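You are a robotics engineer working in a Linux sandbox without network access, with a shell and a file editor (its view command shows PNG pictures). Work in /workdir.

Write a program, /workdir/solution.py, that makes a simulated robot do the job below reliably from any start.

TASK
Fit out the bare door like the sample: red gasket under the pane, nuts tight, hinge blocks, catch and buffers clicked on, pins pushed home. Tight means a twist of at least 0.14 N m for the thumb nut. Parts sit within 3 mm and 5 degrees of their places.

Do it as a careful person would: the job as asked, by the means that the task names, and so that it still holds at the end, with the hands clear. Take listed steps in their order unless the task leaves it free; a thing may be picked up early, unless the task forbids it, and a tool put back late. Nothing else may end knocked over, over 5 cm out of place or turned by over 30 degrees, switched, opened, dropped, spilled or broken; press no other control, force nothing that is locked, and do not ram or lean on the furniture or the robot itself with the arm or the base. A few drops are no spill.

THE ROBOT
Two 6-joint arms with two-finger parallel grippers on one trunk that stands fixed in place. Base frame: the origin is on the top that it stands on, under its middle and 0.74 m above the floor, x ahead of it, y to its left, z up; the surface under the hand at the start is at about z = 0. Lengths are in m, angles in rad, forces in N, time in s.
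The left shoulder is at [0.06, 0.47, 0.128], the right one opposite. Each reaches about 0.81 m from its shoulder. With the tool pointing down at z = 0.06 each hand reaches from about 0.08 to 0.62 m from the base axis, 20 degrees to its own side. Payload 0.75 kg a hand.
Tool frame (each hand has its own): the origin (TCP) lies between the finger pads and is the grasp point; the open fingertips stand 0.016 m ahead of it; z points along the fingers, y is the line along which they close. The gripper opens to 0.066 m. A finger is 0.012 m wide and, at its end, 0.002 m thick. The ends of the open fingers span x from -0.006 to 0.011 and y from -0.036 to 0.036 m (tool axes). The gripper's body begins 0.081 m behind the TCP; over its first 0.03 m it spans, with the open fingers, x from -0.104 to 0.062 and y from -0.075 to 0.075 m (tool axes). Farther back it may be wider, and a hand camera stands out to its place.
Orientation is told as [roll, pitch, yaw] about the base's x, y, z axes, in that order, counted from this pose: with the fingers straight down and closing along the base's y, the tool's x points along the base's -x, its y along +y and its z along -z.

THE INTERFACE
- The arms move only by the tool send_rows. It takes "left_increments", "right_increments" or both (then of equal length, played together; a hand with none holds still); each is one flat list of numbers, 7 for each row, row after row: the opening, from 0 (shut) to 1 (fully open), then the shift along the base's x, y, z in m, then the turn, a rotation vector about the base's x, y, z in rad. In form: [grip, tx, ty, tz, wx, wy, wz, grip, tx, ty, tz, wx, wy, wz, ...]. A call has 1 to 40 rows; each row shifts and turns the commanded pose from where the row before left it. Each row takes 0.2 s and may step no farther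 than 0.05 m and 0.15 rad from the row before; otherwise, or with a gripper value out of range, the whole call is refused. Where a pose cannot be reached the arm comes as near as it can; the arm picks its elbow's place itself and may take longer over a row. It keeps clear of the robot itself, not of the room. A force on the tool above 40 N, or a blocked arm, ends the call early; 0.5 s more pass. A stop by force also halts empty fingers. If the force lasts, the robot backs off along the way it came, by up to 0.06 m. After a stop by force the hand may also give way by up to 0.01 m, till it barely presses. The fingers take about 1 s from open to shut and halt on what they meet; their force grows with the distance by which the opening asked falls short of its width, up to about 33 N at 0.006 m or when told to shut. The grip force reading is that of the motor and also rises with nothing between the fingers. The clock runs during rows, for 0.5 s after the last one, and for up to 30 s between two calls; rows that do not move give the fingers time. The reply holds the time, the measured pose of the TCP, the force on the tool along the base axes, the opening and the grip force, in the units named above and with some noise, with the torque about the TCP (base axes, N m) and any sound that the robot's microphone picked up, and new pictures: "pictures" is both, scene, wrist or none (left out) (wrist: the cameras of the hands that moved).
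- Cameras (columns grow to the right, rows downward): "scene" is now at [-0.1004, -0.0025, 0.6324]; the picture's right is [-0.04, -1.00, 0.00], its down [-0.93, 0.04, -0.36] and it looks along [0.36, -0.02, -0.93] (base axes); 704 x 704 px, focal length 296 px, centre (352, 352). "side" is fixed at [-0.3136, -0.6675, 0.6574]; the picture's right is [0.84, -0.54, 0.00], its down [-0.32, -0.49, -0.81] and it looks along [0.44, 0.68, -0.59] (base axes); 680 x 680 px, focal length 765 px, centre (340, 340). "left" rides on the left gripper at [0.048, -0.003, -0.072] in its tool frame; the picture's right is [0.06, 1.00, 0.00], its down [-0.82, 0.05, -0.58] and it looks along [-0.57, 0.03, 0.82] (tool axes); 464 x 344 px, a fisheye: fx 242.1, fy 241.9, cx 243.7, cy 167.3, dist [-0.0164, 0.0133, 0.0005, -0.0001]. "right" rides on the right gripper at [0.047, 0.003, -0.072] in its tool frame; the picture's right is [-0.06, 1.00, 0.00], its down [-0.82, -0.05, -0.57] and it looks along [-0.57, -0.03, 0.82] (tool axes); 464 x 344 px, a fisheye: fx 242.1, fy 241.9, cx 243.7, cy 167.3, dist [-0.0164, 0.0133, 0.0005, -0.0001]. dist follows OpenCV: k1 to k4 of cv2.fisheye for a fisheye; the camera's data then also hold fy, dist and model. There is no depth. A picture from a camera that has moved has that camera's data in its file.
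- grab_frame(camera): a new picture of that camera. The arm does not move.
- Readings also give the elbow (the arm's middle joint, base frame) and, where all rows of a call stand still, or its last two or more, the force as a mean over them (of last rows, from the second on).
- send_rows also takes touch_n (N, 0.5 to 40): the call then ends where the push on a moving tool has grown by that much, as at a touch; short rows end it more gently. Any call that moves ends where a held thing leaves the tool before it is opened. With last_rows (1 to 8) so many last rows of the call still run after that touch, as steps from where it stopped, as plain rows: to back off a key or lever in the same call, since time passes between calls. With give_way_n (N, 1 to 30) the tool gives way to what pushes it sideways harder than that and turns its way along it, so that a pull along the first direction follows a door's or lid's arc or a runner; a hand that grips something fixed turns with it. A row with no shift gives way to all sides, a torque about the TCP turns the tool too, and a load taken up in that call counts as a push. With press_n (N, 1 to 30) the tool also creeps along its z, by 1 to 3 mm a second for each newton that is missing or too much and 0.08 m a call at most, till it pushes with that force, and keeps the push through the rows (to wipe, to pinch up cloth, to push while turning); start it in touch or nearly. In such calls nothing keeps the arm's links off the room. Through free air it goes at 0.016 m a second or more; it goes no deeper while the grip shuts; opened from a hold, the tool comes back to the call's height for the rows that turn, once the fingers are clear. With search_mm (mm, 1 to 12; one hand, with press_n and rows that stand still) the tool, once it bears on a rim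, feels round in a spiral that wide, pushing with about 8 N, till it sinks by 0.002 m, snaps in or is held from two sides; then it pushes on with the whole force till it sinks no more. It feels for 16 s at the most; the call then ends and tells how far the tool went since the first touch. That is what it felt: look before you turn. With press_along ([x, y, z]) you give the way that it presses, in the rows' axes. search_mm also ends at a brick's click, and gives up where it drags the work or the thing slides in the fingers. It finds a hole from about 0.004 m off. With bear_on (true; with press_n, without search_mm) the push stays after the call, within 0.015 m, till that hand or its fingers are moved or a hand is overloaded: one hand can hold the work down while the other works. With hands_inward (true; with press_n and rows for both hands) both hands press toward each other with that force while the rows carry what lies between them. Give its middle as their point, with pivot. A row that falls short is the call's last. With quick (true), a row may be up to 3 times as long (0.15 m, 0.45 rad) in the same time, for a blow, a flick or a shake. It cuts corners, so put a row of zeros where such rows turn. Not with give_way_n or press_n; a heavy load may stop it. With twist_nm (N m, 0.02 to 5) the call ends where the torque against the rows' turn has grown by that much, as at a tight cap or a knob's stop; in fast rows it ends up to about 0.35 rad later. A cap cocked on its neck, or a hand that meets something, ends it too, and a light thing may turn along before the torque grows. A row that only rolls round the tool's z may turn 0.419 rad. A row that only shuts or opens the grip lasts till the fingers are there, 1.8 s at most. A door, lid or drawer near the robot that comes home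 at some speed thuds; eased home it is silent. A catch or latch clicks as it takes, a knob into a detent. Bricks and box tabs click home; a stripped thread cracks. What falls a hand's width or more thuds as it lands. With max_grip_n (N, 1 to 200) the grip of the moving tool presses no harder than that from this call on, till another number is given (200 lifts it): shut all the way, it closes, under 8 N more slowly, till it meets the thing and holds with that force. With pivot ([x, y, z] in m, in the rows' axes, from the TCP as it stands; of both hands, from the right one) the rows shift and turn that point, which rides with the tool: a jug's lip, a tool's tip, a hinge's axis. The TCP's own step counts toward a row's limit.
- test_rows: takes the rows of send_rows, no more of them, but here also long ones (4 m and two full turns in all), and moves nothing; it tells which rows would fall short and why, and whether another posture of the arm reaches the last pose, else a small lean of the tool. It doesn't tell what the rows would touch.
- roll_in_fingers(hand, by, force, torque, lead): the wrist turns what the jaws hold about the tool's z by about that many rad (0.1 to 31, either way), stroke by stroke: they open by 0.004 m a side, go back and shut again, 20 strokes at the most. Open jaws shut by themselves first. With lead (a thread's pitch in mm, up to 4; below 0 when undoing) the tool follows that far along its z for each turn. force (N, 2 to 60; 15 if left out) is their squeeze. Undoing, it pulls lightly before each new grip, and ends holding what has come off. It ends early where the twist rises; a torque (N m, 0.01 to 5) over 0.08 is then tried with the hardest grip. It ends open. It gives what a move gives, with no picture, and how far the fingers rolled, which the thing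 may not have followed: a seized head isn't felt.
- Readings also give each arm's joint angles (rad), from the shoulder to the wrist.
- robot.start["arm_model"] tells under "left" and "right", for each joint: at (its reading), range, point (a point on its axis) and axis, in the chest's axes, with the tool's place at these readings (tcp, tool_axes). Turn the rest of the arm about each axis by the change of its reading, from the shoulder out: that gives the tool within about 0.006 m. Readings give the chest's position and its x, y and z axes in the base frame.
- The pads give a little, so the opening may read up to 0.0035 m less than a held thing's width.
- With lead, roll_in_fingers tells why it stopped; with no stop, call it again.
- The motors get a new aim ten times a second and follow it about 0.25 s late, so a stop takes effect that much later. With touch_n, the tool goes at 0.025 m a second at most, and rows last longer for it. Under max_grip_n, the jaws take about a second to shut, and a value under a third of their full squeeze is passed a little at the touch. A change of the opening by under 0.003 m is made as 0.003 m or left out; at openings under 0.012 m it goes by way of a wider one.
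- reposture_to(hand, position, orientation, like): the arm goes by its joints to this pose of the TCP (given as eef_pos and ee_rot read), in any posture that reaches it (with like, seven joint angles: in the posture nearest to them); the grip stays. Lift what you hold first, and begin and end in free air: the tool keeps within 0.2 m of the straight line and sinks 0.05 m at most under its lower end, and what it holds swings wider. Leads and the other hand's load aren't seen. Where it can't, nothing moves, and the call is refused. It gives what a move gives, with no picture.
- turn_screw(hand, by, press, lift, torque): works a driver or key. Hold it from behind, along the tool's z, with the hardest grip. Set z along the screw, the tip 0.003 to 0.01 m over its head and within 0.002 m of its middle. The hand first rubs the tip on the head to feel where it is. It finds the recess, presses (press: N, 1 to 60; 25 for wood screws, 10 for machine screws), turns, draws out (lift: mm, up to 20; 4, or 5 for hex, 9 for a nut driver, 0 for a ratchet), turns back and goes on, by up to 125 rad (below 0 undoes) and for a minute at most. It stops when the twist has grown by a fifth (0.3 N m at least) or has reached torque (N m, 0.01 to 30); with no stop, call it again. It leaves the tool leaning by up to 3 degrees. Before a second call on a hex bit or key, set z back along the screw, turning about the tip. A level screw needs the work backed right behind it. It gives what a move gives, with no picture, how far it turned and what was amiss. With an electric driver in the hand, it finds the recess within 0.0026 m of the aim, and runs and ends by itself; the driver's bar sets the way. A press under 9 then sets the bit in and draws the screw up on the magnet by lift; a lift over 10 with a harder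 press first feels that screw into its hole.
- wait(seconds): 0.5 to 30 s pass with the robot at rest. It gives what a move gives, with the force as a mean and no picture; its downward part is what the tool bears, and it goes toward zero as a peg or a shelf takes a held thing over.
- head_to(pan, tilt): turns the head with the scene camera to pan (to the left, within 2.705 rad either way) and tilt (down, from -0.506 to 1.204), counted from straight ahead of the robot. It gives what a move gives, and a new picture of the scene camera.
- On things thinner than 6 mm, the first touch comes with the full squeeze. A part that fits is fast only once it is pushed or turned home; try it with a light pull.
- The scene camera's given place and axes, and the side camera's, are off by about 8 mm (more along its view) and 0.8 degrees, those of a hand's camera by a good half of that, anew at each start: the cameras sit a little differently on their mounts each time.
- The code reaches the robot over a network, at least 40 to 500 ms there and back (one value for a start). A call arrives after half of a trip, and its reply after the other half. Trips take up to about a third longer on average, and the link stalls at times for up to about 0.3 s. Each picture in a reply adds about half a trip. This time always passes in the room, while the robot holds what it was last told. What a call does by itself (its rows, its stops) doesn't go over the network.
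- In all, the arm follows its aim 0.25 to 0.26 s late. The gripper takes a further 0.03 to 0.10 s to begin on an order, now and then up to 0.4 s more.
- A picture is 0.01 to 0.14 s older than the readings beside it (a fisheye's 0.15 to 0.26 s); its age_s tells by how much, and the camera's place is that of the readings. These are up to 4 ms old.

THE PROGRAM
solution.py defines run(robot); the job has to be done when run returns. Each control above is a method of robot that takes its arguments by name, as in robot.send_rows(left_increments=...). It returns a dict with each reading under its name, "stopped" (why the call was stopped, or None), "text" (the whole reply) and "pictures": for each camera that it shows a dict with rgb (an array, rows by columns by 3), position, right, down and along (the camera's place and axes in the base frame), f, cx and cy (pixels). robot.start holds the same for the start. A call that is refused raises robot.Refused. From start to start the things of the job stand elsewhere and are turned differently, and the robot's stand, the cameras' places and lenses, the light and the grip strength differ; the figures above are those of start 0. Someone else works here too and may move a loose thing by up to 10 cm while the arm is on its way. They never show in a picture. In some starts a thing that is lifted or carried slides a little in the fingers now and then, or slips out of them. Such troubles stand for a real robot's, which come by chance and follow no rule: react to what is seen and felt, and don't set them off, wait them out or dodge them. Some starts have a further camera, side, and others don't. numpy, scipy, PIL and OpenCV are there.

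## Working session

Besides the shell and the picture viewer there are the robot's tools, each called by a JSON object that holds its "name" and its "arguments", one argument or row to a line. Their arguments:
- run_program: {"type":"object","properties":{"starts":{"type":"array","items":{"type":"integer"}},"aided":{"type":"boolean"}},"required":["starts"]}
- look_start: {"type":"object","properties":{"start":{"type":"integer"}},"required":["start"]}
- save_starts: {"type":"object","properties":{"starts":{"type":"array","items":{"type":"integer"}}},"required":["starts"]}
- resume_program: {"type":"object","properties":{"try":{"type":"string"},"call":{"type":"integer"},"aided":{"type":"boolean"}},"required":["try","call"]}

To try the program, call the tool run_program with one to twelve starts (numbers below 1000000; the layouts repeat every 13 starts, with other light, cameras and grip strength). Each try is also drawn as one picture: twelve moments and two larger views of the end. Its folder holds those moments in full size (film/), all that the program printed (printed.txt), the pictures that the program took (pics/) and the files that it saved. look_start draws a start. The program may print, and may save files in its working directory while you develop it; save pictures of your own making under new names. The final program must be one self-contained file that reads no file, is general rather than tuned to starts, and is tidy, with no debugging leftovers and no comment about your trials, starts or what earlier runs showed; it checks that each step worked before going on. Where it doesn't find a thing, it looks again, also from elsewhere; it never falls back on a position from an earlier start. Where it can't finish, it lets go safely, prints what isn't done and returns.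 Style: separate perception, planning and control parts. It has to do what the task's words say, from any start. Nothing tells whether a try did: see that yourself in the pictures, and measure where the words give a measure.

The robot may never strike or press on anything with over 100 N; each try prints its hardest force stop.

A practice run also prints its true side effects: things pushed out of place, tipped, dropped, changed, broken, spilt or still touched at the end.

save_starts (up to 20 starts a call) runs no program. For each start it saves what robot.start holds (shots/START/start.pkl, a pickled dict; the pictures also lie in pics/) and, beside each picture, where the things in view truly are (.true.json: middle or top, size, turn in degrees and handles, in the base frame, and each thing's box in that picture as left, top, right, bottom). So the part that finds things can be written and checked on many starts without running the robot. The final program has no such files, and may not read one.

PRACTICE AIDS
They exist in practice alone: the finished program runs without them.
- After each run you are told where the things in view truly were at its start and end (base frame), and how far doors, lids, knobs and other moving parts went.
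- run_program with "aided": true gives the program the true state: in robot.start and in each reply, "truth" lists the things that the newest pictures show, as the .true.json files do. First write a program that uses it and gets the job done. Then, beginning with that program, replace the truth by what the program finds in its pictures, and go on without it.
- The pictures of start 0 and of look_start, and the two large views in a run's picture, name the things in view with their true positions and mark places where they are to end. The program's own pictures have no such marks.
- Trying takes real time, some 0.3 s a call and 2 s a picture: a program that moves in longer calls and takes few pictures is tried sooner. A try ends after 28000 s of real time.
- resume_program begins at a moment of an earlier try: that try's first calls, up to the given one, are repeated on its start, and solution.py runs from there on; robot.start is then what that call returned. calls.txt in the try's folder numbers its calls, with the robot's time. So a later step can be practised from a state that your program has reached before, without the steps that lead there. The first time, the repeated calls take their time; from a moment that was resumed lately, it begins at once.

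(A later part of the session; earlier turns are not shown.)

```bash
cd /workdir; cat src/30_calib.py src/35_parts.py src/50_control.py
```

```text
# ======================================================================================================
# Perception: where the hands, their cameras and the door truly are
# ======================================================================================================

class Calibration:
    """A Kalman filter over each arm's joint errors, its camera's mount, the door's pose and that of a part."""

    OFFSETS, SAG, MOUNT, DRIFT = slice(0, 6), 6, slice(7, 13), slice(13, 19)
    ARM_SPREAD = np.r_[0.02, 0.015, 0.015, 0.04, 0.04, 0.04, 0.01, [0.005] * 3, [0.007] * 3,
                       [0.0006] * 3, [0.003] * 3]
    DOOR, PART = np.arange(38, 41), np.arange(41, 44)

    def __init__(self, start):
        self.chains = {side: Chain(start, side) for side in SIDES}
        self.slots = {side: np.arange(19) + 19 * i for i, side in enumerate(SIDES)}
        self.mounts = {side: inverse(read_pose(start, side)) @ View(start["pictures"][side]).pose for side in SIDES}
        self.state = np.zeros(44)
        self.covariance = np.diag(np.r_[self.ARM_SPREAD, self.ARM_SPREAD, np.ones(6)] ** 2)
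        self.window_open = True

    @property
    def door(self):
        return self.place(self.DOOR)

    def place(self, thing, height=0.0):
        x, y, yaw = self.state[thing]
        return flat(x, y, height, yaw)

    def assume(self, thing, pose, spread, turn):
        """Begin anew with the door or a part at about this pose."""
        self.state[thing] = pose[0, 3], pose[1, 3], yaw_of(pose)
        self.covariance[thing] = self.covariance[:, thing] = 0
        self.doubt(thing, spread, turn)

    def doubt(self, thing, spread, turn):
        self.covariance[thing, thing] += np.array([spread, spread, turn]) ** 2

    def travelled(self, side, joint_change):
        """The small posture-bound part of the error is forgotten as the arm moves on."""
        keep = np.exp(-length(joint_change * [1, 1, 1, 1, 1, 0.3]) / 0.6 - 0.01)
        drift = self.slots[side][self.DRIFT]
        self.state[drift] *= keep
        self.covariance[drift] *= keep
        self.covariance[:, drift] *= keep
        self.covariance[drift, drift] += (1 - keep ** 2) * self.ARM_SPREAD[self.DRIFT] ** 2

    def joint_errors(self, own, joints):
        stretch = np.sin(joints[1] + 0.2) + np.sin(joints[1] + joints[2]) - 1.5
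        return own[self.OFFSETS] + own[self.SAG] * stretch * np.eye(6)[1]

    def tool(self, side, joints, own=None):
        own = self.state[self.slots[side]] if own is None else own
        return nudged(self.chains[side].pose(joints + self.joint_errors(own, joints)), own[self.DRIFT])

    def mount(self, side, own=None):
        own = self.state[self.slots[side]] if own is None else own
        return nudged(self.mounts[side], own[self.MOUNT])

    def camera(self, side, joints):
        return self.tool(side, joints) @ self.mount(side)

    def joints_for(self, side, goal, near):
        """The joint readings at which the tool truly stands at the goal."""
        own = self.state[self.slots[side]]
        true = self.chains[side].solve(nudged(goal, -own[self.DRIFT]), near + self.joint_errors(own, near))
        return true - self.joint_errors(own, true - self.joint_errors(own, near))

    def learn(self, view, slots, edges, camera_of, paint, beyond, reaches, least):
        """Fit the given slots of the state to a picture, and let the rest of the state follow."""
        mean, spread = self.state[slots], self.covariance[np.ix_(slots, slots)]
        fit = fit_edges(view, edges, camera_of, mean, spread, paint, beyond, reaches, least)
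        if fit is None or fit.surprise > 50:
            return None
        gain = self.covariance[:, slots] @ np.linalg.inv(spread)
        self.state = self.state + gain @ (fit.values - mean)
        self.covariance = self.covariance - gain @ (spread - fit.covariance) @ gain.T
        self.covariance = (self.covariance + self.covariance.T) / 2
        return fit

    def learn_fingers(self, view, side, width):
        def mount_of(values):
            return nudged(self.mounts[side], values)

        return self.learn(view, self.slots[side][self.MOUNT], finger_edges(width), mount_of, "black", None,
                          (30, 20, 10, 5, 3), 60)

    def learn_thing(self, view, side, joints, thing, height, *looks):
        """Learn from the door or a part that stands at a known height."""
        def camera_of(values):
            camera = self.tool(side, joints, values[:19]) @ self.mount(side, values[:19])
            return inverse(flat(*values[19:21], height, values[21])) @ camera

        edges, *rest = looks
        fit = self.learn(view, np.r_[self.slots[side], thing], edges, camera_of, *rest)
        view.pose = self.camera(side, joints)
        return fit

    def learn_door(self, view, side, joints, reaches=(8, 4, 3)):
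        return self.learn_thing(view, side, joints, self.DOOR, 0, door_edges(self.window_open), "steel", "mat",
                                reaches, 30)

    def learn_part(self, view, side, joints, kind, height, reaches=(6, 3, 2)):
        edges = part_edges(kind, (inverse(self.place(self.PART, height)) @ self.camera(side, joints))[:3, 3])
        return self.learn_thing(view, side, joints, self.PART, height, edges, kind.paint, None, reaches,
                                0.25 * len(edges[0]))


def read_pose(reply, side):
    turn = Rotation.from_euler("xyz", reply[side + "_ee_rot"]).as_matrix()
    return frame(reply[side + "_eef_pos"], turn) @ FINGERS_DOWN


# ======================================================================================================
# Perception: the loose parts
# ======================================================================================================

def footprints(view, kind, centre, half, cell, height):
    """Outlines on the bench, in m, of the spots above which a thing of this paint and height may stand."""
    grid = bench_grid(centre, half, cell)
    image = view.paint(kind.paint) * view.clear
    levels = {PIN: (0.5,), NUT: (0.9,)}.get(kind, (0.1, 0.5, 0.9))
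    cover = 1.0
    for level in levels:
        pixels = view.project(grid + UP * (height + level * kind.size[2]))
        cover = np.minimum(cover, view.sample(image, pixels) * view.shows(pixels, 0))
    mask = (cover > 0.4).astype(np.uint8)
    bridge = max(1, int((0.006 if kind in (GASKET, PANE) else 0.002) / cell / 2)) * 2 + 1
    mask = cv2.morphologyEx(mask, cv2.MORPH_CLOSE, np.ones((bridge, bridge), np.uint8))
    contours, _ = cv2.findContours(mask, cv2.RETR_EXTERNAL, cv2.CHAIN_APPROX_NONE)
    return [grid[contour[:, 0, 1], contour[:, 0, 0], :2] for contour in contours if len(contour) > 8]


def spot_parts(view, kind, centre, half, height=None):
    """Rough poses of the parts of a kind that a picture shows within a rectangle, the best match first."""
    height = kind.rest if height is None else height
    blur = length(view.pose[:3, 3] - np.r_[centre, height]) / view.focal[0]
    cell = float(np.clip(blur / 2, 0.0005, 0.001))
    found = []
    for outline in footprints(view, kind, centre, np.array(half) + kind.size[0] / 2, cell, height):
        middle, sides, angle = cv2.minAreaRect((1e3 * outline).astype(np.float32))
        yaw = np.radians(angle) + (np.pi / 2 if sides[1] > sides[0] else 0)
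        errors = (np.sort(sides)[::-1] / 1e3 + cell - kind.size[:2]) / (0.0012 + blur + 0.04 * np.array(kind.size[:2]))
        if length(errors) < 2.2:
            pose = flat(*np.array(middle) / 1e3, height, yaw)
            found.append((length(errors), head_first(pose, outline) if kind is PIN else pose))
    return [pose for _, pose in sorted(found, key=lambda entry: entry[0])]


def head_first(middle, outline):
    """The frame of a pin, from the pose of its middle and its outline."""
    local = apply(inverse(middle), np.c_[outline, np.zeros(len(outline))])
    ends = [np.ptp(local[sign * local[:, 0] > 0.008, 1]) for sign in (-1, 1)]
    return middle @ flat(0, 0, 0, 0 if ends[0] > ends[1] else np.pi) @ flat((PIN_HEAD - PIN.size[0]) / 2, 0)


def fit_held(view, mount, kind, held, spread, reaches=(5, 3, 2)):
    """Where a part lies in the hand, as a twist from where it was thought to lie."""
    def camera_of(twist):
        return inverse(nudged(held, twist)) @ mount

    edges = part_edges(kind, camera_of(np.zeros(6))[:3, 3])
    return fit_edges(view, edges, camera_of, np.zeros(6), np.diag(np.square(spread)), kind.paint, None, reaches,
                     0.12 * len(edges[0]))


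# ======================================================================================================
# Control: the arms
# ======================================================================================================

class Arm:
    """Brings one hand to true poses: it takes up the joints' play and corrects by the readings."""

    PLAY = 1e-3 * np.array([4.2, 11.7, 7.5, 1.5, 1.5, 5.4])
    FINE = [1, 3, 4, 5]
    SAG = 1e-3 * np.array([0, -14, -12, 0, 0, 0])

    def __init__(self, rig, side):
        self.rig, self.side, self.calibration = rig, side, rig.calibration
        self.chain = rig.calibration.chains[side]
        self.joints, self.slack, self.opening = None, np.zeros(6), 1.0
        self.read(rig.robot.start)

    def read(self, reply):
        near = np.array(reply[self.side + "_joint angles"])[Chain.MOVING]
        joints = self.chain.solve(read_pose(reply, self.side), near)
        if self.joints is not None and np.abs(joints - self.joints).max() > 0.002:
            self.calibration.travelled(self.side, joints - self.joints)
        self.joints, self.width = joints, reply[self.side + "_grip_width"]
        self.force = np.array(reply[self.side + "_contact_force"])

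    @property
    def pose(self):
        return self.calibration.tool(self.side, self.joints)

    def joints_for(self, goal):
        offset = goal[:3, 3] - self.chain.shoulder
        heading, mirror = np.arctan2(offset[1], offset[0]), self.chain.axes[0, 2]
        near = np.array([mirror * heading, 0.2, 1.5, 0, 1.4, mirror * wrap(heading - yaw_of(goal @ FINGERS_DOWN))])
        return self.calibration.joints_for(self.side, goal, self.chain.solve(goal, near))

    def between(self, first, last, step, turn_step=0.12):
        """Joint readings along a level arc about the shoulder, without the first."""
        poses = [self.chain.pose(joints) for joints in (first, last)]
        x, y, z = np.transpose([pose[:3, 3] - self.chain.shoulder for pose in poses])
        polar = np.array([np.hypot(x, y), np.arctan2(y, x), z]).T
        change = last - first
        turn = abs(change[0] - change[5]) + abs(change[3]) + abs(change[1] + change[2] + change[4])
        count = int(np.ceil(max(length(gap(*poses)[:3]) / step, turn / min(turn_step, 8 * step), 1)))
        path = []
        for share in np.arange(1, count) / count:
            radius, heading, height = polar[0] + share * (polar[1] - polar[0])
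            place = self.chain.shoulder + [radius * np.cos(heading), radius * np.sin(heading), height]
            joints = first + share * change
            path.append(self.chain.solve(frame(place, self.chain.pose(joints)[:3, :3]), joints))
        return path + [last]

    def rows_along(self, path):
        """The rows that lead the joints along the path, and the slack that each leaves in them."""
        joints, slack = self.joints, self.slack
        pose, rows, slacks = self.chain.pose(joints + slack + self.SAG), [], []
        for target in path:
            slack = np.clip(slack + self.PLAY * (target - joints) / 4e-4, -self.PLAY, self.PLAY)
            joints, command = target, self.chain.pose(target + slack + self.SAG)
            twist = gap(pose, command)
            pieces = int(max(length(twist[:3]) / 0.049, length(twist[3:]) / 0.148)) + 1
            rows += [twist / pieces] * pieces
            slacks += [slack] * pieces
            pose = command
        return rows, slacks

    def increments(self, rows):
        return {self.side + "_increments": [float(value) for row in rows for value in (self.opening, *row)]}

    def send(self, rows, **options):
        return self.rig.call("send_rows", **self.increments(rows), **options)

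    def follow(self, path, still=0, **options):
        rows, slacks = self.rows_along(path)
        rows = rows + [np.zeros(6)] * still
        pictures = options.pop("pictures", None)
        for first in range(0, len(rows), 40):
            if pictures and first + 40 >= len(rows):
                options["pictures"] = pictures
            reply = self.send(rows[first:first + 40], **options)
            self.slack = slacks[:first + 40][-1]
            if reply["stopped"]:
                break
        return reply

    def can_follow(self, *goals):
        """Whether the arm gets through these poses without meeting its limits or the robot."""
        path = [self.joints]
        for goal in goals:
            joints = self.joints_for(goal)
            if length(gap(self.calibration.tool(self.side, joints), goal)) > 1e-3 or abs(joints[5]) > 2.9:
                return False
            path += self.between(path[-1], joints, 0.1, 0.6)
        poses = [self.chain.pose(joints) for joints in path]
        rows = [gap(a, b) for a, b in zip(poses, poses[1:])]
        return "fall short" not in self.rig.robot.test_rows(**self.increments(rows[:40]))["text"]

    def move(self, *goals, step=0.035, **options):
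        path = [self.joints]
        for goal in goals:
            path += self.between(path[-1], self.joints_for(goal), step)
        return self.follow(path[1:], **options)

    def miss(self, goal, point=(0, 0, TIP)):
        """How far a point of the tool is from where the goal has it, and the turn that is missing."""
        return np.r_[apply(goal, point) - apply(self.pose, point), gap(self.pose, goal)[3:]]

    def settle(self, goal, within=0.0005, point=(0, 0, TIP)):
        """Correct the pose until the point lies this close to its goal."""
        for _ in range(6):
            miss = self.miss(goal, point)
            if length(miss[:2]) < within and abs(miss[2]) < 2 * within and length(miss[3:]) < 20 * within:
                return True
            self.move(goal)
        return False

    def landing(self, goal, point):
        """The turns of shoulder and wrist alone that bring a point of the tool to where the goal has it."""
        pose, jacobian = self.chain.walk(self.joints)
        lever = pose[:3, :3] @ point
        rates = np.vstack([jacobian[:3] + np.cross(jacobian[3:].T, lever).T, jacobian[5]])
        change = np.zeros(6)
        change[self.FINE] = np.linalg.solve(rates[:, self.FINE], self.miss(goal, point)[[0, 1, 2, 5]])
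        return change, self.miss(goal, point)[3:5] - jacobian[3:5] @ change

    def aim(self, goal, point, above, within=0.0003):
        """Hover where the shoulder alone can lower the point onto its goal: the elbow moves in jerks."""
        for attempt in range(9):
            change, lean = self.landing(goal, point)
            radius = length(self.pose[:2, 3] - self.chain.shoulder[:2])
            self.rig.robot.note('     aim', change*1e3, lean*1e3, '%.1f'%(change[1]*radius*1e3))
            if (length(lean) > 0.012 or abs(change[1] * radius - above) > 0.6 * above) and attempt < 5:
                hover = self.joints_for(goal) - above / radius * np.eye(6)[1]
                self.follow(self.between(self.joints, hover, 0.02))
                continue
            change *= [0, 0, 0, abs(change[3]) > 0.0008, abs(change[4]) > 0.0008, abs(change[5]) > 0.005]
            if 0.21 * length(change[3:5]) < within and not change[5]:
                return
            self.follow([self.joints + change])

    def dip(self, goal, point, **options):
        """Lower the point to its goal's height with the shoulder alone."""
        change = self.landing(goal, point)[0] * np.eye(6)[1]
        count = int(abs(change[1]) / 0.008) + 1
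        return self.follow([self.joints + change * (k + 1) / count for k in range(count)], **options)

    def grip(self, width, **options):
        self.opening = float(np.clip(width / FULL_OPENING, 0, 1))
        return self.send([np.zeros(6)], **options)

    def view(self, reply=None):
        """What the hand's camera shows, in a reply or now."""
        reply = reply or self.rig.robot.grab_frame(camera=self.side)
        view = View(reply["pictures"][self.side])
        view.pose = self.calibration.camera(self.side, self.joints)
        view.clear = finger_cover(view, self.calibration.mount(self.side), self.width)
        return view

    def look(self, *goals, **options):
        return self.view(self.move(*goals, still=2, pictures="wrist", **options))


class Rig:
    """The robot, with all that is known of where its hands and the door are."""

    def __init__(self, robot):
        self.robot = robot
        self.calibration = Calibration(robot.start)
        self.arms = {side: Arm(self, side) for side in SIDES}

    def call(self, control, **arguments):
        reply = getattr(self.robot, control)(**arguments)
        for arm in self.arms.values():
            arm.read(reply)
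        return reply
```

```bash
cd /workdir; cat exp/e1.py exp/e2.py tools/devtail.py tools/lg.py tools/pics.py tools/build.py
```

```text
def fs(f): return 'NONE' if not f else 'sur %.0f share %.2f %s'%(f.surprise,f.share,f.support)
def park_pose(side): return hand_pose(0.30, 0.62 if side=='left' else -0.62, 0.2, 0.5 if side=='left' else -0.5)

def calibrate(rig, arm, note):
    C = rig.calibration; sign = 1 if arm.side=='left' else -1
    first = True
    for dx, dy, z, yaw in ((0,0.04,0.15,0),(0.0,0.05,0.10,-1.4),(-0.02,0.03,0.11,-2.8),(0.0,0.07,0.08,1.3),(0.03,0.09,0.07,0.0),(-0.02,0.04,0.07,-0.7)):
        c = C.door[:2,3] + [dx, sign*dy]
        d = c-arm.chain.shoulder[:2]; c = arm.chain.shoulder[:2]+unit(d)*min(length(d),0.53)
        goal = hand_pose(*c, z, yaw*sign)
        v = arm.look(goal); b = inverse(C.door)@arm.pose
        if first:
            ok = C.learn_fingers(v, arm.side, arm.width); v.pose = C.camera(arm.side, arm.joints)
            D, sc = search_door(v, C.door[:2,3], (0.05,0.05), yaw_of(C.door)+np.radians(np.arange(-12,13,2)))
            note('fingers', bool(ok), 'door score %.2f'%sc, gap(C.door,D)*1e3)
            if arm.side=='right': C.assume(C.DOOR, D, 0.01, 0.08)
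            else:
                slots=C.slots[arm.side][C.DRIFT]; C.state[slots[:2]] += (C.door-D)[:2,3]; C.covariance[slots[:2],slots[:2]] += 0.004**2
        ok = C.learn_door(v, arm.side, arm.joints, (16,8,4,3)); first = False
        note(arm.side, fs(ok), gap(b, inverse(C.door)@arm.pose)*1e3, C.state[38:41]*1e3)

def startup(robot):
    spy = Spy(robot); rig = Rig(spy); spy.rig = rig; C = rig.calibration; note = spy.note
    v = View(robot.start['pictures']['scene'])
    D, sc = search_door(v, (0.2,0), (0.2,0.25), np.radians(np.arange(-180,0,3))); C.assume(C.DOOR, D, 0.008, 0.06)
    for side in ('left','right'): rig.arms[side].move(park_pose(side))
    spy.grab_frame(camera='scene')
    for side in ('right','left'):
        arm = rig.arms[side]; calibrate(rig, arm, note)
        arm.move(raised(arm.pose, 0.06), park_pose(side))
    note('truth', spy.start['truth'][0]['centre'], spy.start['truth'][0]['yaw'], 'est', C.state[38:41]*[1e3,1e3,57.3])
    return spy, rig
NAMES={'window gasket':GASKET,'laser window pane':PANE,'glazing bar':BAR,'thumb nut':NUT,'hinge block':BLOCK,'magnetic catch':CATCH,'rubber buffer':BUFFER,'hinge pin':PIN}
# fingertips above the foot, grip point along x, hand's yaw relative to the part, width
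GRIP={GASKET:(-0.001,0,0,0.052),PANE:(0.001,0,0,0.052),BAR:(0.002,0,0,0.02),NUT:(0.0025,0,0,0.02),BLOCK:(0.017,0,0,0.018),
      CATCH:(0.006,0,np.pi/2,0.036),BUFFER:(0.008,0,0,0.015),PIN:(0.001,0.015,np.pi,0.006)}
def truth_pose(t):
    k=NAMES[t['name']]; return flat(t['centre'][0],t['centre'][1],k.rest,np.radians(t['yaw']))
def grasp_pose(kind, part, turn):
    tips,along,rel,_=GRIP[kind]; back=0 if kind is NUT else 0.003
    return part@hand_pose(along,0,tips+TIP,rel+turn)@frame((-back,0,0))
def hover(pose,z=0.11): return raised(pose,z-pose[2,3])
def travel(arm,*goals,**kw):
    z=max(goals[0][2,3],0.09); pre=[hover(arm.pose,z)] if arm.pose[2,3]<z-0.015 else []
    return arm.look(*pre,*goals,**kw)
def pick(rig,arm,kind,rough,turns=None,force=200):
    C=rig.calibration; note=rig.robot.note; rig.robot.tag='pick '+kind.name
    w=GRIP[kind][3]
    for attempt in range(3):
        arm.opening=1.0
        y0=[y for y in (0,1.0,-1.0,2.0) if arm.can_follow(hand_pose(*(rough[:2,3]+0.025*np.array([np.cos(y),np.sin(y)])),0.11,y))][0] if kind.size[0]<0.1 and rough[0,3]<0.1 else 0
        v=travel(arm,hand_pose(*(rough[:2,3]+0.025*np.array([np.cos(y0),np.sin(y0)])),0.11,y0))
        P=sorted(spot_parts(v,kind,rough[:2,3],(0.11,0.11)),key=lambda p:length(p[:2,3]-rough[:2,3]))
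        if not P: note('NOT SPOTTED',kind.name); return None
        rough=P[0]
        if kind.round: rough=flat(*rough[:3,3],y0)
        C.assume(C.PART,rough,0.004,1e-4 if kind.round else 0.1); f=C.learn_part(v,arm.side,arm.joints,kind,kind.rest); note(kind.name,'look1',fs(f))
        part=C.place(C.PART,kind.rest)
        opts=turns or ((0,0.8,-0.8,1.6,2.4) if kind.round else (0,) if kind is PIN else (0,np.pi))
        opts=sorted(opts,key=lambda t:abs(arm.joints_for(grasp_pose(kind,part,t))[5]-0.8))
        turn=next((t for t in opts if arm.can_follow(hover(grasp_pose(kind,part,t)),grasp_pose(kind,part,t))),None)
        if turn is None: note('NO GRASP'); return None
        arm.opening=min(1,(w+0.014)/FULL_OPENING); g=grasp_pose(kind,part,turn)
        up=max(kind.size[2]-GRIP[kind][0]+0.012,0.025)
        v=arm.look(hover(g,0.10),raised(g,up)); f=C.learn_part(v,arm.side,arm.joints,kind,kind.rest); note(kind.name,'look2',fs(f),gap(part,C.place(C.PART,kind.rest))*1e3)
        if f: break
    part=C.place(C.PART,kind.rest); g=grasp_pose(kind,part,turn); tip=np.array([0,0,TIP])
    arm.move(raised(g,0.006),step=0.012); arm.aim(g,tip,0.004,0.0006); arm.dip(g,tip); note('  grasp miss',arm.miss(g)*1e3)
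    r=arm.grip(0,max_grip_n=force); part=C.place(C.PART,kind.rest); held=inverse(arm.pose)@part
    note('  width %.1f force %.1f'%(arm.width*1e3,r[arm.side+'_grip_force']),'miss',arm.miss(g)*1e3)
    ideal=inverse(g)@part; d=gap(ideal,held); held=nudged(ideal,d*[1,0,1,0,1,0])
    v=arm.look(raised(arm.pose,0.015),hover(arm.pose,0.09),step=0.02)
    f=fit_held(v,C.mount(arm.side),kind,held,[.001,.0005,.001,.01,.02,1e-4 if kind.round else .02]); note('  held',d*1e3,fs(f),f.values*1e3 if f else '','w %.1f'%(arm.width*1e3))
    if arm.width<w-0.008 and kind is not GASKET: return None
    return nudged(held,f.values) if f else held
def over(rig,arm,kind,held,seat,clear,turns=None):
    C=rig.calibration; note=rig.robot.note; rig.robot.tag='place '+kind.name
    opts=turns or (np.arange(8)*np.pi/4 if kind.round else (0,np.pi))
    goal=lambda t:C.door@seat@flat(0,0,0,t)@inverse(held)
    opts=sorted(opts,key=lambda t:abs(arm.joints_for(goal(t))[5]-0.3))
    turn=next((t for t in opts if arm.can_follow(hover(goal(t)),goal(t))),None)
    if turn is None: note('NO PLACE'); return None
    for k,goals in enumerate(((hover(goal(turn),0.10),),(raised(goal(turn),clear),))):
        v=arm.look(*goals) if k else travel(arm,*goals)
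        b=inverse(C.door)@arm.pose; f=C.learn_door(v,arm.side,arm.joints); note('  door',fs(f),gap(b,inverse(C.door)@arm.pose)*1e3)
        if not f:
            C.doubt(C.DOOR,0.004,0.03); f=C.learn_door(v,arm.side,arm.joints,(16,8,4,3)); note('  door again',fs(f),gap(b,inverse(C.door)@arm.pose)*1e3)
    f=fit_held(v,C.mount(arm.side),kind,held,[.001,.0005,.001,.01,.02,1e-4 if kind.round else .02]); note('  held',fs(f),f.values*1e3 if f else '')
    return goal(turn)
def say(arm,goal,pt,what,r=None):
    arm.rig.robot.note('  %-10s'%what,'miss',arm.miss(goal,pt)*1e3,'F',arm.force,'w %.1f'%(arm.width*1e3))
def leave(rig,arm,width):
    arm.grip(width+0.008); v=arm.look(raised(arm.pose,0.012),hover(arm.pose,0.10),step=0.012); C=rig.calibration
    b=C.door; C.doubt(C.DOOR,0.002,0.015); f=C.learn_door(v,arm.side,arm.joints,(16,8,4,3)); rig.robot.note('  after: door',fs(f),gap(b,C.door)*1e3)
def lay(rig,arm,kind,held,seat,entry):
    goal=over(rig,arm,kind,held,seat,0.038-seat[2,3])
    if goal is None: return
    pt=held[:3,3]; e=raised(goal,entry)
    arm.move(raised(e,0.005),step=0.008); arm.aim(e,pt,0.003); say(arm,goal,pt,'aimed')
    arm.dip(raised(e,-0.003),pt); say(arm,goal,pt,'dipped')
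    for h in np.arange(entry-0.007,-0.0041,-0.005):
        arm.move(raised(goal,h),step=0.004); say(arm,goal,pt,'down')
    arm.view()
    leave(rig,arm,GRIP[kind][3]); rig.calibration.window_open=False
def click(rig,arm,kind,held,seat,search=False):
    goal=over(rig,arm,kind,held,seat,0.02)
    if goal is None: return
    pt=held[:3,3]; e=raised(goal,0.009)
    arm.move(raised(e,0.005),step=0.008); arm.aim(e,pt,0.003); say(arm,goal,pt,'aimed')
    arm.dip(raised(e,-0.003),pt); say(arm,goal,pt,'dipped')
    arm.dip(raised(goal,-0.002),pt); say(arm,goal,pt,'dipped')
    for n in (6,12,20,30):
        if search: r=arm.send([np.zeros(6)]*2,press_n=n+3 if n<30 else n,search_mm=3)
        else: r=arm.send([np.zeros(6)]*10,press_n=n)
        say(arm,goal,pt,'press %d'%n)
        if 'click' in r['text']: break
    arm.view(); leave(rig,arm,GRIP[kind][3])
def screw(rig,arm,held,seat,lead):
    goal=over(rig,arm,NUT,held,seat,0.02)
    if goal is None: return
    pt=held[:3,3]; e=raised(goal,0.012)
    arm.move(raised(e,0.005),step=0.008); arm.aim(e,pt,0.003); say(arm,goal,pt,'aimed')
    for k in range(2): arm.dip(raised(e,-0.003-0.004*k),pt); say(arm,goal,pt,'dipped')
    arm.view()
    for k in range(5):
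        r=rig.call('roll_in_fingers',hand=arm.side,by=12.6,lead=lead,torque=0.2,force=20); say(arm,goal,pt,'rolled'); arm.view()
        if 'twist' in r['text'] and 'rose' in r['text'] or r['stopped']: break
    leave(rig,arm,0.024)
def pin(rig,arm,held):
    C=rig.calibration; seat=flat(0.086-PIN_TIP-0.003,0.052,0.020)
    goal=over(rig,arm,PIN,held,seat,0.02,turns=(0,))
    if goal is None: return
    pt=apply(held,[PIN_TIP,0,0.006]); along=C.door[:3,0]
    arm.move(raised(goal,0.005),step=0.008); arm.aim(goal,pt,0.003); arm.dip(goal,pt); say(arm,goal,pt,'aimed'); arm.view()
    for k in range(1,6):
        g=frame(along*0.005*k)@goal; arm.move(g,step=0.003); say(arm,g,pt,'in %d'%(5*k))
    arm.view(); arm.grip(0.014); arm.look(raised(arm.pose,0.012),hover(arm.pose,0.08),step=0.012)
    leave(rig,arm,0.02)
def run(robot):
    spy,rig=startup(robot); note=spy.note; C=rig.calibration; R,L=rig.arms['right'],rig.arms['left']
    T={k:sorted([truth_pose(t) for t in robot.start['truth'] if t['name']==n],key=lambda p:-p[0,3]) for n,k in NAMES.items()}
    def attempt(f):
        try: f()
        except Exception: note(traceback.format_exc())
    def left():
        for kind,rough,seat,entry,force in ((GASKET,T[GASKET][0],flat(0,0,0.002),0.010,8),(PANE,T[PANE][0],flat(0,0,0.006),0.006,200),
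                                      (BAR,T[BAR][0],flat(0,0.031,0.012),0.020,200),(BAR,T[BAR][1],flat(0,-0.031,0.012),0.020,200)):
            held=pick(rig,L,kind,rough,force=force)
            if held is not None: lay(rig,L,kind,held,seat,entry)
        L.move(hover(L.pose,0.15),park_pose('left'))
    def right():
        for kind,seat in ((BLOCK,flat(0.098,0.052,0.002)),(BUFFER,flat(0.104,0,0.002)),(CATCH,flat(0,-0.057,0.002))):
            held=pick(rig,R,kind,T[kind][0])
            if held is not None: click(rig,R,kind,held,seat,search=START%2==1)
        held=pick(rig,R,PIN,T[PIN][-1])
        if held is not None: pin(rig,R,held)
    def nut():
        held=pick(rig,R,NUT,T[NUT][0])
        if held is not None: screw(rig,R,held,flat(0.036,-0.031,0.020),(0.8,1.5,3)[START%3])
    if START in (0,1,2): attempt(left); attempt(nut)
    else: attempt(right)
    spy.grab_frame(camera='scene')
# ---------------------------------------------------------------- development only
import os, pickle, time, re, traceback
np.set_printoptions(precision=1, suppress=True, linewidth=200, floatmode='fixed', sign=' ')
START = int(re.search(r'start(\d+)', os.getcwd()).group(1)) if re.search(r'start(\d+)', os.getcwd()) else -1


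class Spy:
    """Logs the calls."""
    def __init__(self, robot):
        self.inner, self.start, self.Refused = robot, robot.start, robot.Refused
        self.count, self.rig, self.t, self.truth, self.tag = 0, None, robot.start.get('t', 0), robot.start.get('truth'), ''
        self.file = open('log.pkl', 'wb'); self.notes = open('notes.txt', 'w')
        self.dump(dict(n=0, name='start', r=self.strip(robot.start)))

    def strip(self, r):
        r = dict(r)
        r['pictures'] = {k: {a: b for a, b in v.items() if a != 'rgb'} for k, v in (r.get('pictures') or {}).items()}
        return r

    def dump(self, e):
        pickle.dump(e, self.file); self.file.flush()

    def note(self, *a):
        print('[%d %.0fs]' % (self.count, self.t), *a, file=self.notes, flush=True)

    def __getattr__(self, name):
        f = getattr(self.inner, name)
        def call(**kw):
            self.count += 1
            pre = None
            if self.rig:
                c = self.rig.calibration
                pre = dict(state=c.state.copy(), cov=c.covariance.astype(np.float64).copy(), window=c.window_open,
                           joints={s: a.joints.copy() for s, a in self.rig.arms.items()},
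                           slack={s: a.slack.copy() for s, a in self.rig.arms.items()})
            try:
                r = f(**kw)
            except self.Refused as e:
                self.note('REFUSED', name, str(e)[:300]); raise
            self.t = r.get('t', self.t)
            if r.get('truth'): self.truth = r['truth']
            self.dump(dict(n=self.count, name=name, kw=kw, r=self.strip(r), pre=pre, tag=self.tag))
            extra = [l for l in r.get('text', '').split('\n') if not re.match(r'(t:|left_|right_|left joints|right joints|chest|head pan|taken|every row|picture)', l)]
            if r.get('stopped') or (extra and name != 'test_rows'):
                self.note('  >', name, 'STOP:' + str(r['stopped'])[:200] if r.get('stopped') else '', ' | '.join(extra)[:400])
            return r
        return call
import sys,pickle,glob,os; sys.path.insert(0,'/workdir/tools')
from core import *
np.set_printoptions(precision=1,suppress=True,linewidth=220,floatmode='fixed',sign=' ')
def load(run):
    L=[]; f=open(f'/workdir/runs/{run}/log.pkl','rb')
    while True:
        try: L.append(pickle.load(f))
        except (EOFError,pickle.UnpicklingError): break
    files=sorted(glob.glob(f'/workdir/runs/{run}/pics/*.png'),key=lambda p:int(os.path.basename(p).split('_')[0]))
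    by={}
    for p in files: by.setdefault(os.path.basename(p)[:-4].split('_')[1],[]).append(p)
    cnt={}
    for e in L:
        for k,v in e['r']['pictures'].items():
            i=cnt.get(k,0); cnt[k]=i+1
            v['file']=by[k][i] if i<len(by.get(k,[])) else None
    return L
def pic(e,cam):
    v=dict(e['r']['pictures'][cam]); v['rgb']=cv2.imread(v['file'])[...,::-1]; return v
def start_of(L):
    r=dict(L[0]['r']); r['pictures']={k:pic(L[0],k) for k in r['pictures']}; return r
def joints_of(ch,r,h): return ch.solve(read_pose(r,h),np.array(r[h+'_joint angles'])[Chain.MOVING])
def calib_at(L,i,st=None):
    """calibration as it was before call i+1 (after learning from picture i)"""
    C=Calibration(st or start_of(L)); p=L[min(i+1,len(L)-1)]['pre']; C.state=p['state'].copy(); C.covariance=p['cov'].copy(); C.window_open=p['window']; return C
from lg import *
from mont import mont
import argparse
a=argparse.ArgumentParser(); a.add_argument('items',nargs='+'); a.add_argument('-c',type=int,default=4); a.add_argument('-s',type=float,default=0.9); a.add_argument('-r',type=int,nargs=4); a.add_argument('-g',type=float,default=0.8)
a=a.parse_args(); ims=[]
for it in a.items:
    run,sel=it.split(':'); L=load(run.replace('_','_start') if 'start' not in run else run)
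    want=set()
    for s in sel.split(','):
        lo,_,hi=s.partition('-'); want|=set(range(int(lo),int(hi or lo)+1))
    for e in L:
        if e['n'] in want:
            for k,v in e['r']['pictures'].items():
                im=cv2.imread(v['file']); im=(255*(im/255.)**a.g).astype(np.uint8)
                if k=='scene': im=im[170:514,120:584]
                if a.r: im=im[a.r[1]:a.r[3],a.r[0]:a.r[2]]
                im=cv2.resize(im,None,fx=a.s,fy=a.s,interpolation=cv2.INTER_CUBIC); cv2.putText(im,f"{run}:{e['n']}",(3,im.shape[0]-5),0,0.5,(0,255,255),1); ims.append(im)
mont(ims,'/workdir/view/a.png',min(a.c,len(ims)),1.0)
import sys,glob
src=''.join(open(f).read() for f in sorted(glob.glob('/workdir/src/*.py')))
open('/workdir/tools/core.py','w').write(src)
if len(sys.argv)>1: src+='\n\n'+open('/workdir/tools/devtail.py').read()+''.join('\n\n'+open(f).read() for f in sys.argv[1:])
open('/workdir/solution.py','w').write(src); compile(src,'solution.py','exec')
```

View /workdir/start0/pics/000_scene.png

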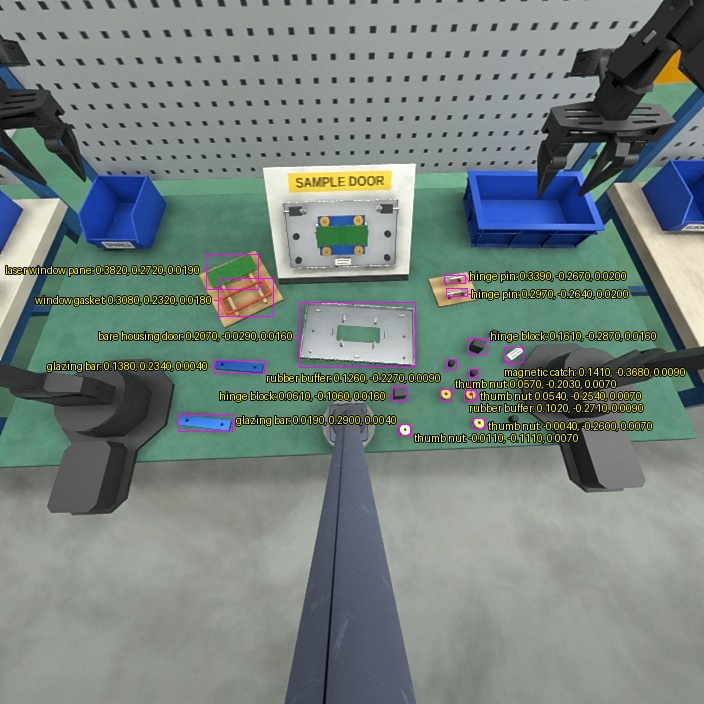

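```bash
cd /workdir; for s in 0 1 2; do echo "=== $s"; grep -v "     aim" runs/006_start$s/notes.txt | grep -v "stops so far: [0-9]* *$" | awk '/glazing bar look1/{f=1} f' | cut -c1-330 | tail -42; done
```

```text
=== 0
[152 254s] thumb nut look2 sur 0 share 1.00 [ 8  9  8  8  9  8  8  8] [ 0.4  0.2  0.0  0.0  0.0  0.0]
[153 255s]   > send_rows  stops so far: 1, the hardest at 40 N
[154 256s]   > send_rows  stops so far: 1, the hardest at 40 N
[155 257s]   > send_rows  stops so far: 1, the hardest at 40 N
[156 258s]   > send_rows  stops so far: 1, the hardest at 40 N
[157 259s]   > send_rows  stops so far: 1, the hardest at 40 N
[158 260s]   > send_rows  stops so far: 1, the hardest at 40 N
[159 260s]   > send_rows  stops so far: 1, the hardest at 40 N
[160 261s]   > send_rows  stops so far: 1, the hardest at 40 N
[161 262s]   > send_rows  stops so far: 1, the hardest at 40 N
[162 263s]   > send_rows  stops so far: 1, the hardest at 40 N
[163 264s]   > send_rows  stops so far: 1, the hardest at 40 N
[163 264s]   grasp miss [-0.8 -1.2 -1.1 -1.4 -1.9  4.8]
[164 265s]   > send_rows  stops so far: 1, the hardest at 40 N
[164 265s]   width 18.6 force 32.7 miss [-0.8 -0.7 -0.9  2.2 -1.1  7.8]
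[165 267s]   > send_rows  stops so far: 1, the hardest at 40 N
[165 267s]   held [ 1.1  0.1  0.9 -0.8 -2.3 -7.8] NONE  w 18.3
[167 270s]   > send_rows  stops so far: 1, the hardest at 40 N
[167 270s]   door sur 0 share 0.62 [  0   0  55  62] [ 0.0 -0.3 -0.1 -0.2 -1.7  0.2]
[168 271s]   > send_rows  stops so far: 1, the hardest at 40 N
[168 271s]   door sur 0 share 0.62 [  0   0  56  47] [-0.0  0.0 -0.2 -0.3 -0.4 -0.3]
[168 271s]   held NONE 
[169 272s]   > send_rows  stops so far: 1, the hardest at 40 N
[170 273s]   > send_rows  stops so far: 1, the hardest at 40 N
[171 274s]   > send_rows  stops so far: 1, the hardest at 40 N
[172 275s]   > send_rows  stops so far: 1, the hardest at 40 N
[173 276s]   > send_rows  stops so far: 1, the hardest at 40 N
[174 277s]   > send_rows  stops so far: 1, the hardest at 40 N
[175 278s]   > send_rows  stops so far: 1, the hardest at 40 N
[176 279s]   > send_rows  stops so far: 1, the hardest at 40 N
[177 279s]   > send_rows  stops so far: 1, the hardest at 40 N
[178 280s]   > send_rows  stops so far: 1, the hardest at 40 N
[178 280s]   aimed      miss [ -0.2  -1.4 -13.1 -16.3   8.9  -2.1] F [ 0.4  1.8 -0.1] w 18.3
[179 281s]   > send_rows  stops so far: 1, the hardest at 40 N
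[179 281s]   dipped     miss [-0.3 -0.1 -9.2 -4.6  6.3 -4.1] F [ 0.1 -2.2  1.2] w 18.3
[180 282s]   > send_rows  stops so far: 1, the hardest at 40 N
[180 282s]   dipped     miss [-0.6 -0.6 -6.6 -3.4  8.0 -3.9] F [ 0.3 -0.5  1.4] w 18.3
[182 346s]   > roll_in_fingers STOP:the grip shut on nothing stops so far: 1, the hardest at 40 N | fingers rolled: 4.363 | strokes: 4 | stopped: the grip shut on nothing
[182 346s]   rolled     miss [  -1.0   -3.9   -0.9   -8.1   13.1 1217.9] F [ 0.2 -0.3  0.6] w 0.0
[184 347s]   > send_rows  stops so far: 1, the hardest at 40 N
[185 350s]   > send_rows  stops so far: 1, the hardest at 40 N
[185 350s]   after: door sur 1 share 0.43 [  0   0  48  37] [ 0.1  0.0  0.0  0.0  0.0  1.7]
=== 1
[83 183s]   width 18.7 force 33.0 miss [-0.6 -0.5 -1.4  3.9  0.3  6.3]
[84 185s]   held [-0.2 -0.7  1.4 -1.5  3.6 -6.3] sur 7 share 0.35 [ 91   0   0   0   9   0   0] [ -0.0  -0.2   1.1  -0.6 -35.6  30.0] w 18.9
[86 188s]   door NONE [ 0.0  0.0  0.0  0.0  0.0  0.0]
[86 188s]   door again NONE [ 0.0  0.0  0.0  0.0  0.0  0.0]
[87 190s]   door NONE [ 0.0  0.0  0.0  0.0  0.0  0.0]
[87 190s]   door again NONE [ 0.0  0.0  0.0  0.0  0.0  0.0]
[87 190s]   held sur 2 share 0.31 [ 76   0   0   0  12   0   0] [ -0.1   0.0   0.7   0.2 -24.3   4.3]
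[97 199s]   aimed      miss [ -0.8   0.7 -24.5   8.4  12.8  -4.8] F [ 0.5 -2.4 -0.7] w 18.7
[98 201s]   dipped     miss [ -1.0  -0.4 -16.7  -5.2  10.0  -2.2] F [ 0.0  0.3  2.7] w 18.9
[99 202s]   down       miss [ -0.1   0.7 -12.9  -3.2   2.4   9.1] F [-0.7 -1.2  4.0] w 18.9
[100 203s]   down       miss [ 0.2  0.4 -8.6  4.8 -4.3 -3.8] F [ 1.5 -2.4  4.5] w 18.9
[101 204s]   down       miss [ 1.2  0.8 -4.3  2.2 -5.5 -4.2] F [ 0.5 -1.6  5.2] w 18.9
[102 205s]   down       miss [ 0.9  2.0 -0.7  4.1  3.5  4.9] F [-0.9 -1.9 11.2] w 18.7
[105 210s]   after: door NONE [ 0.0  0.0  0.0  0.0  0.0  0.0]
[106 214s] glazing bar look1 sur 1 share 1.00 [ 170    0   28    0  148    0   28]
[108 220s] glazing bar look2 sur 6 share 1.00 [ 148    0   28    0  148    0   28] [ 0.1  0.0  0.0  0.0  0.0 -1.4]
[111 223s]   grasp miss [-0.7 -2.0  2.9 -5.5  0.4  9.2]
[112 225s]   width 18.7 force 33.5 miss [ -1.0  -3.0   3.1 -10.3   1.8   7.3]
[113 227s]   held [ -3.1  -0.1  -3.1  -1.3 -10.4  -7.3] sur 1 share 0.97 [ 115    0   28    0  101    0   28] [ 0.2  0.4 -0.4 -3.9 -6.7 -4.0] w 18.7
[115 230s]   door NONE [ 0.0  0.0  0.0  0.0  0.0  0.0]
[115 230s]   door again NONE [ 0.0  0.0  0.0  0.0  0.0  0.0]
[116 231s]   door NONE [ 0.0  0.0  0.0  0.0  0.0  0.0]
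[116 231s]   door again NONE [ 0.0  0.0  0.0  0.0  0.0  0.0]
[116 231s]   held sur 0 share 0.96 [ 115    0   28    0   98    0   28] [ 0.1 -0.0 -0.4  2.6  5.6  0.8]
[124 239s]   aimed      miss [ -0.1   0.2 -22.1   0.9   1.3  -4.7] F [-0.2  1.8  1.4] w 18.7
[125 240s]   dipped     miss [ -0.1   0.9 -18.7   0.9   1.4  -5.0] F [-0.1 -2.0  2.0] w 18.7
[126 241s]   down       miss [ -0.1   1.0 -13.4   1.3  -0.5   1.5] F [-0.2 -0.8  1.8] w 18.7
[127 242s]   down       miss [ 0.4 -0.8 -7.5 -7.9 -2.2  2.1] F [-0.4 -0.6  0.7] w 18.7
[128 243s]   down       miss [-0.7  0.4 -4.2  1.5  4.1 -3.2] F [ 0.0 -0.7  2.3] w 18.7
[129 244s]   down       miss [ 1.1  0.5  2.5  2.4 -5.3  6.9] F [-1.1 -1.5  3.0] w 18.7
[132 248s]   after: door NONE [ 0.0  0.0  0.0  0.0  0.0  0.0]
[138 259s] thumb nut look1 sur 0 share 1.00 [ 8  9  8  9  8  8  8  8]
[142 264s] thumb nut look2 sur 1 share 1.00 [ 8  8  9  8  8  9  8  8] [-0.4 -0.1  0.0  0.0  0.0  0.0]
[143 266s]   > send_rows  right hand out of reach, approached as far as the arm can: row 1 (row 1: the arm would meet the robot's body; short by 0.003 m and 0.0 rad)
[144 266s]   > send_rows  right hand out of reach, approached as far as the arm can: row 1 (row 1: the arm would meet the robot's body; short by 0.013 m and 0.017 rad)
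[145 267s]   > send_rows  right hand out of reach, approached as far as the arm can: row 1 (row 1: the arm would meet the robot's body; short by 0.013 m and 0.017 rad)
[146 268s]   > send_rows  right hand out of reach, approached as far as the arm can: row 1 (row 1: the arm would meet the robot's body; short by 0.013 m and 0.017 rad)
[147 269s]   > send_rows  right hand out of reach, approached as far as the arm can: row 1 (row 1: the arm would meet the robot's body; short by 0.012 m and 0.017 rad)
[148 270s]   > send_rows  right hand out of reach, approached as far as the arm can: row 1 (row 1: the arm would meet the robot's body; short by 0.012 m and 0.017 rad)
[153 275s]   grasp miss [  1.8  -2.1 -14.1 -13.7 -11.1   3.5]
[154 277s]   width 0.0 force 25.8 miss [ -0.0  -1.3 -13.8  -7.0  -8.4   5.2]
[155 279s]   held [ 1.5 -0.1 13.8  8.2  7.2 -5.2] NONE  w 0.0
=== 2
```

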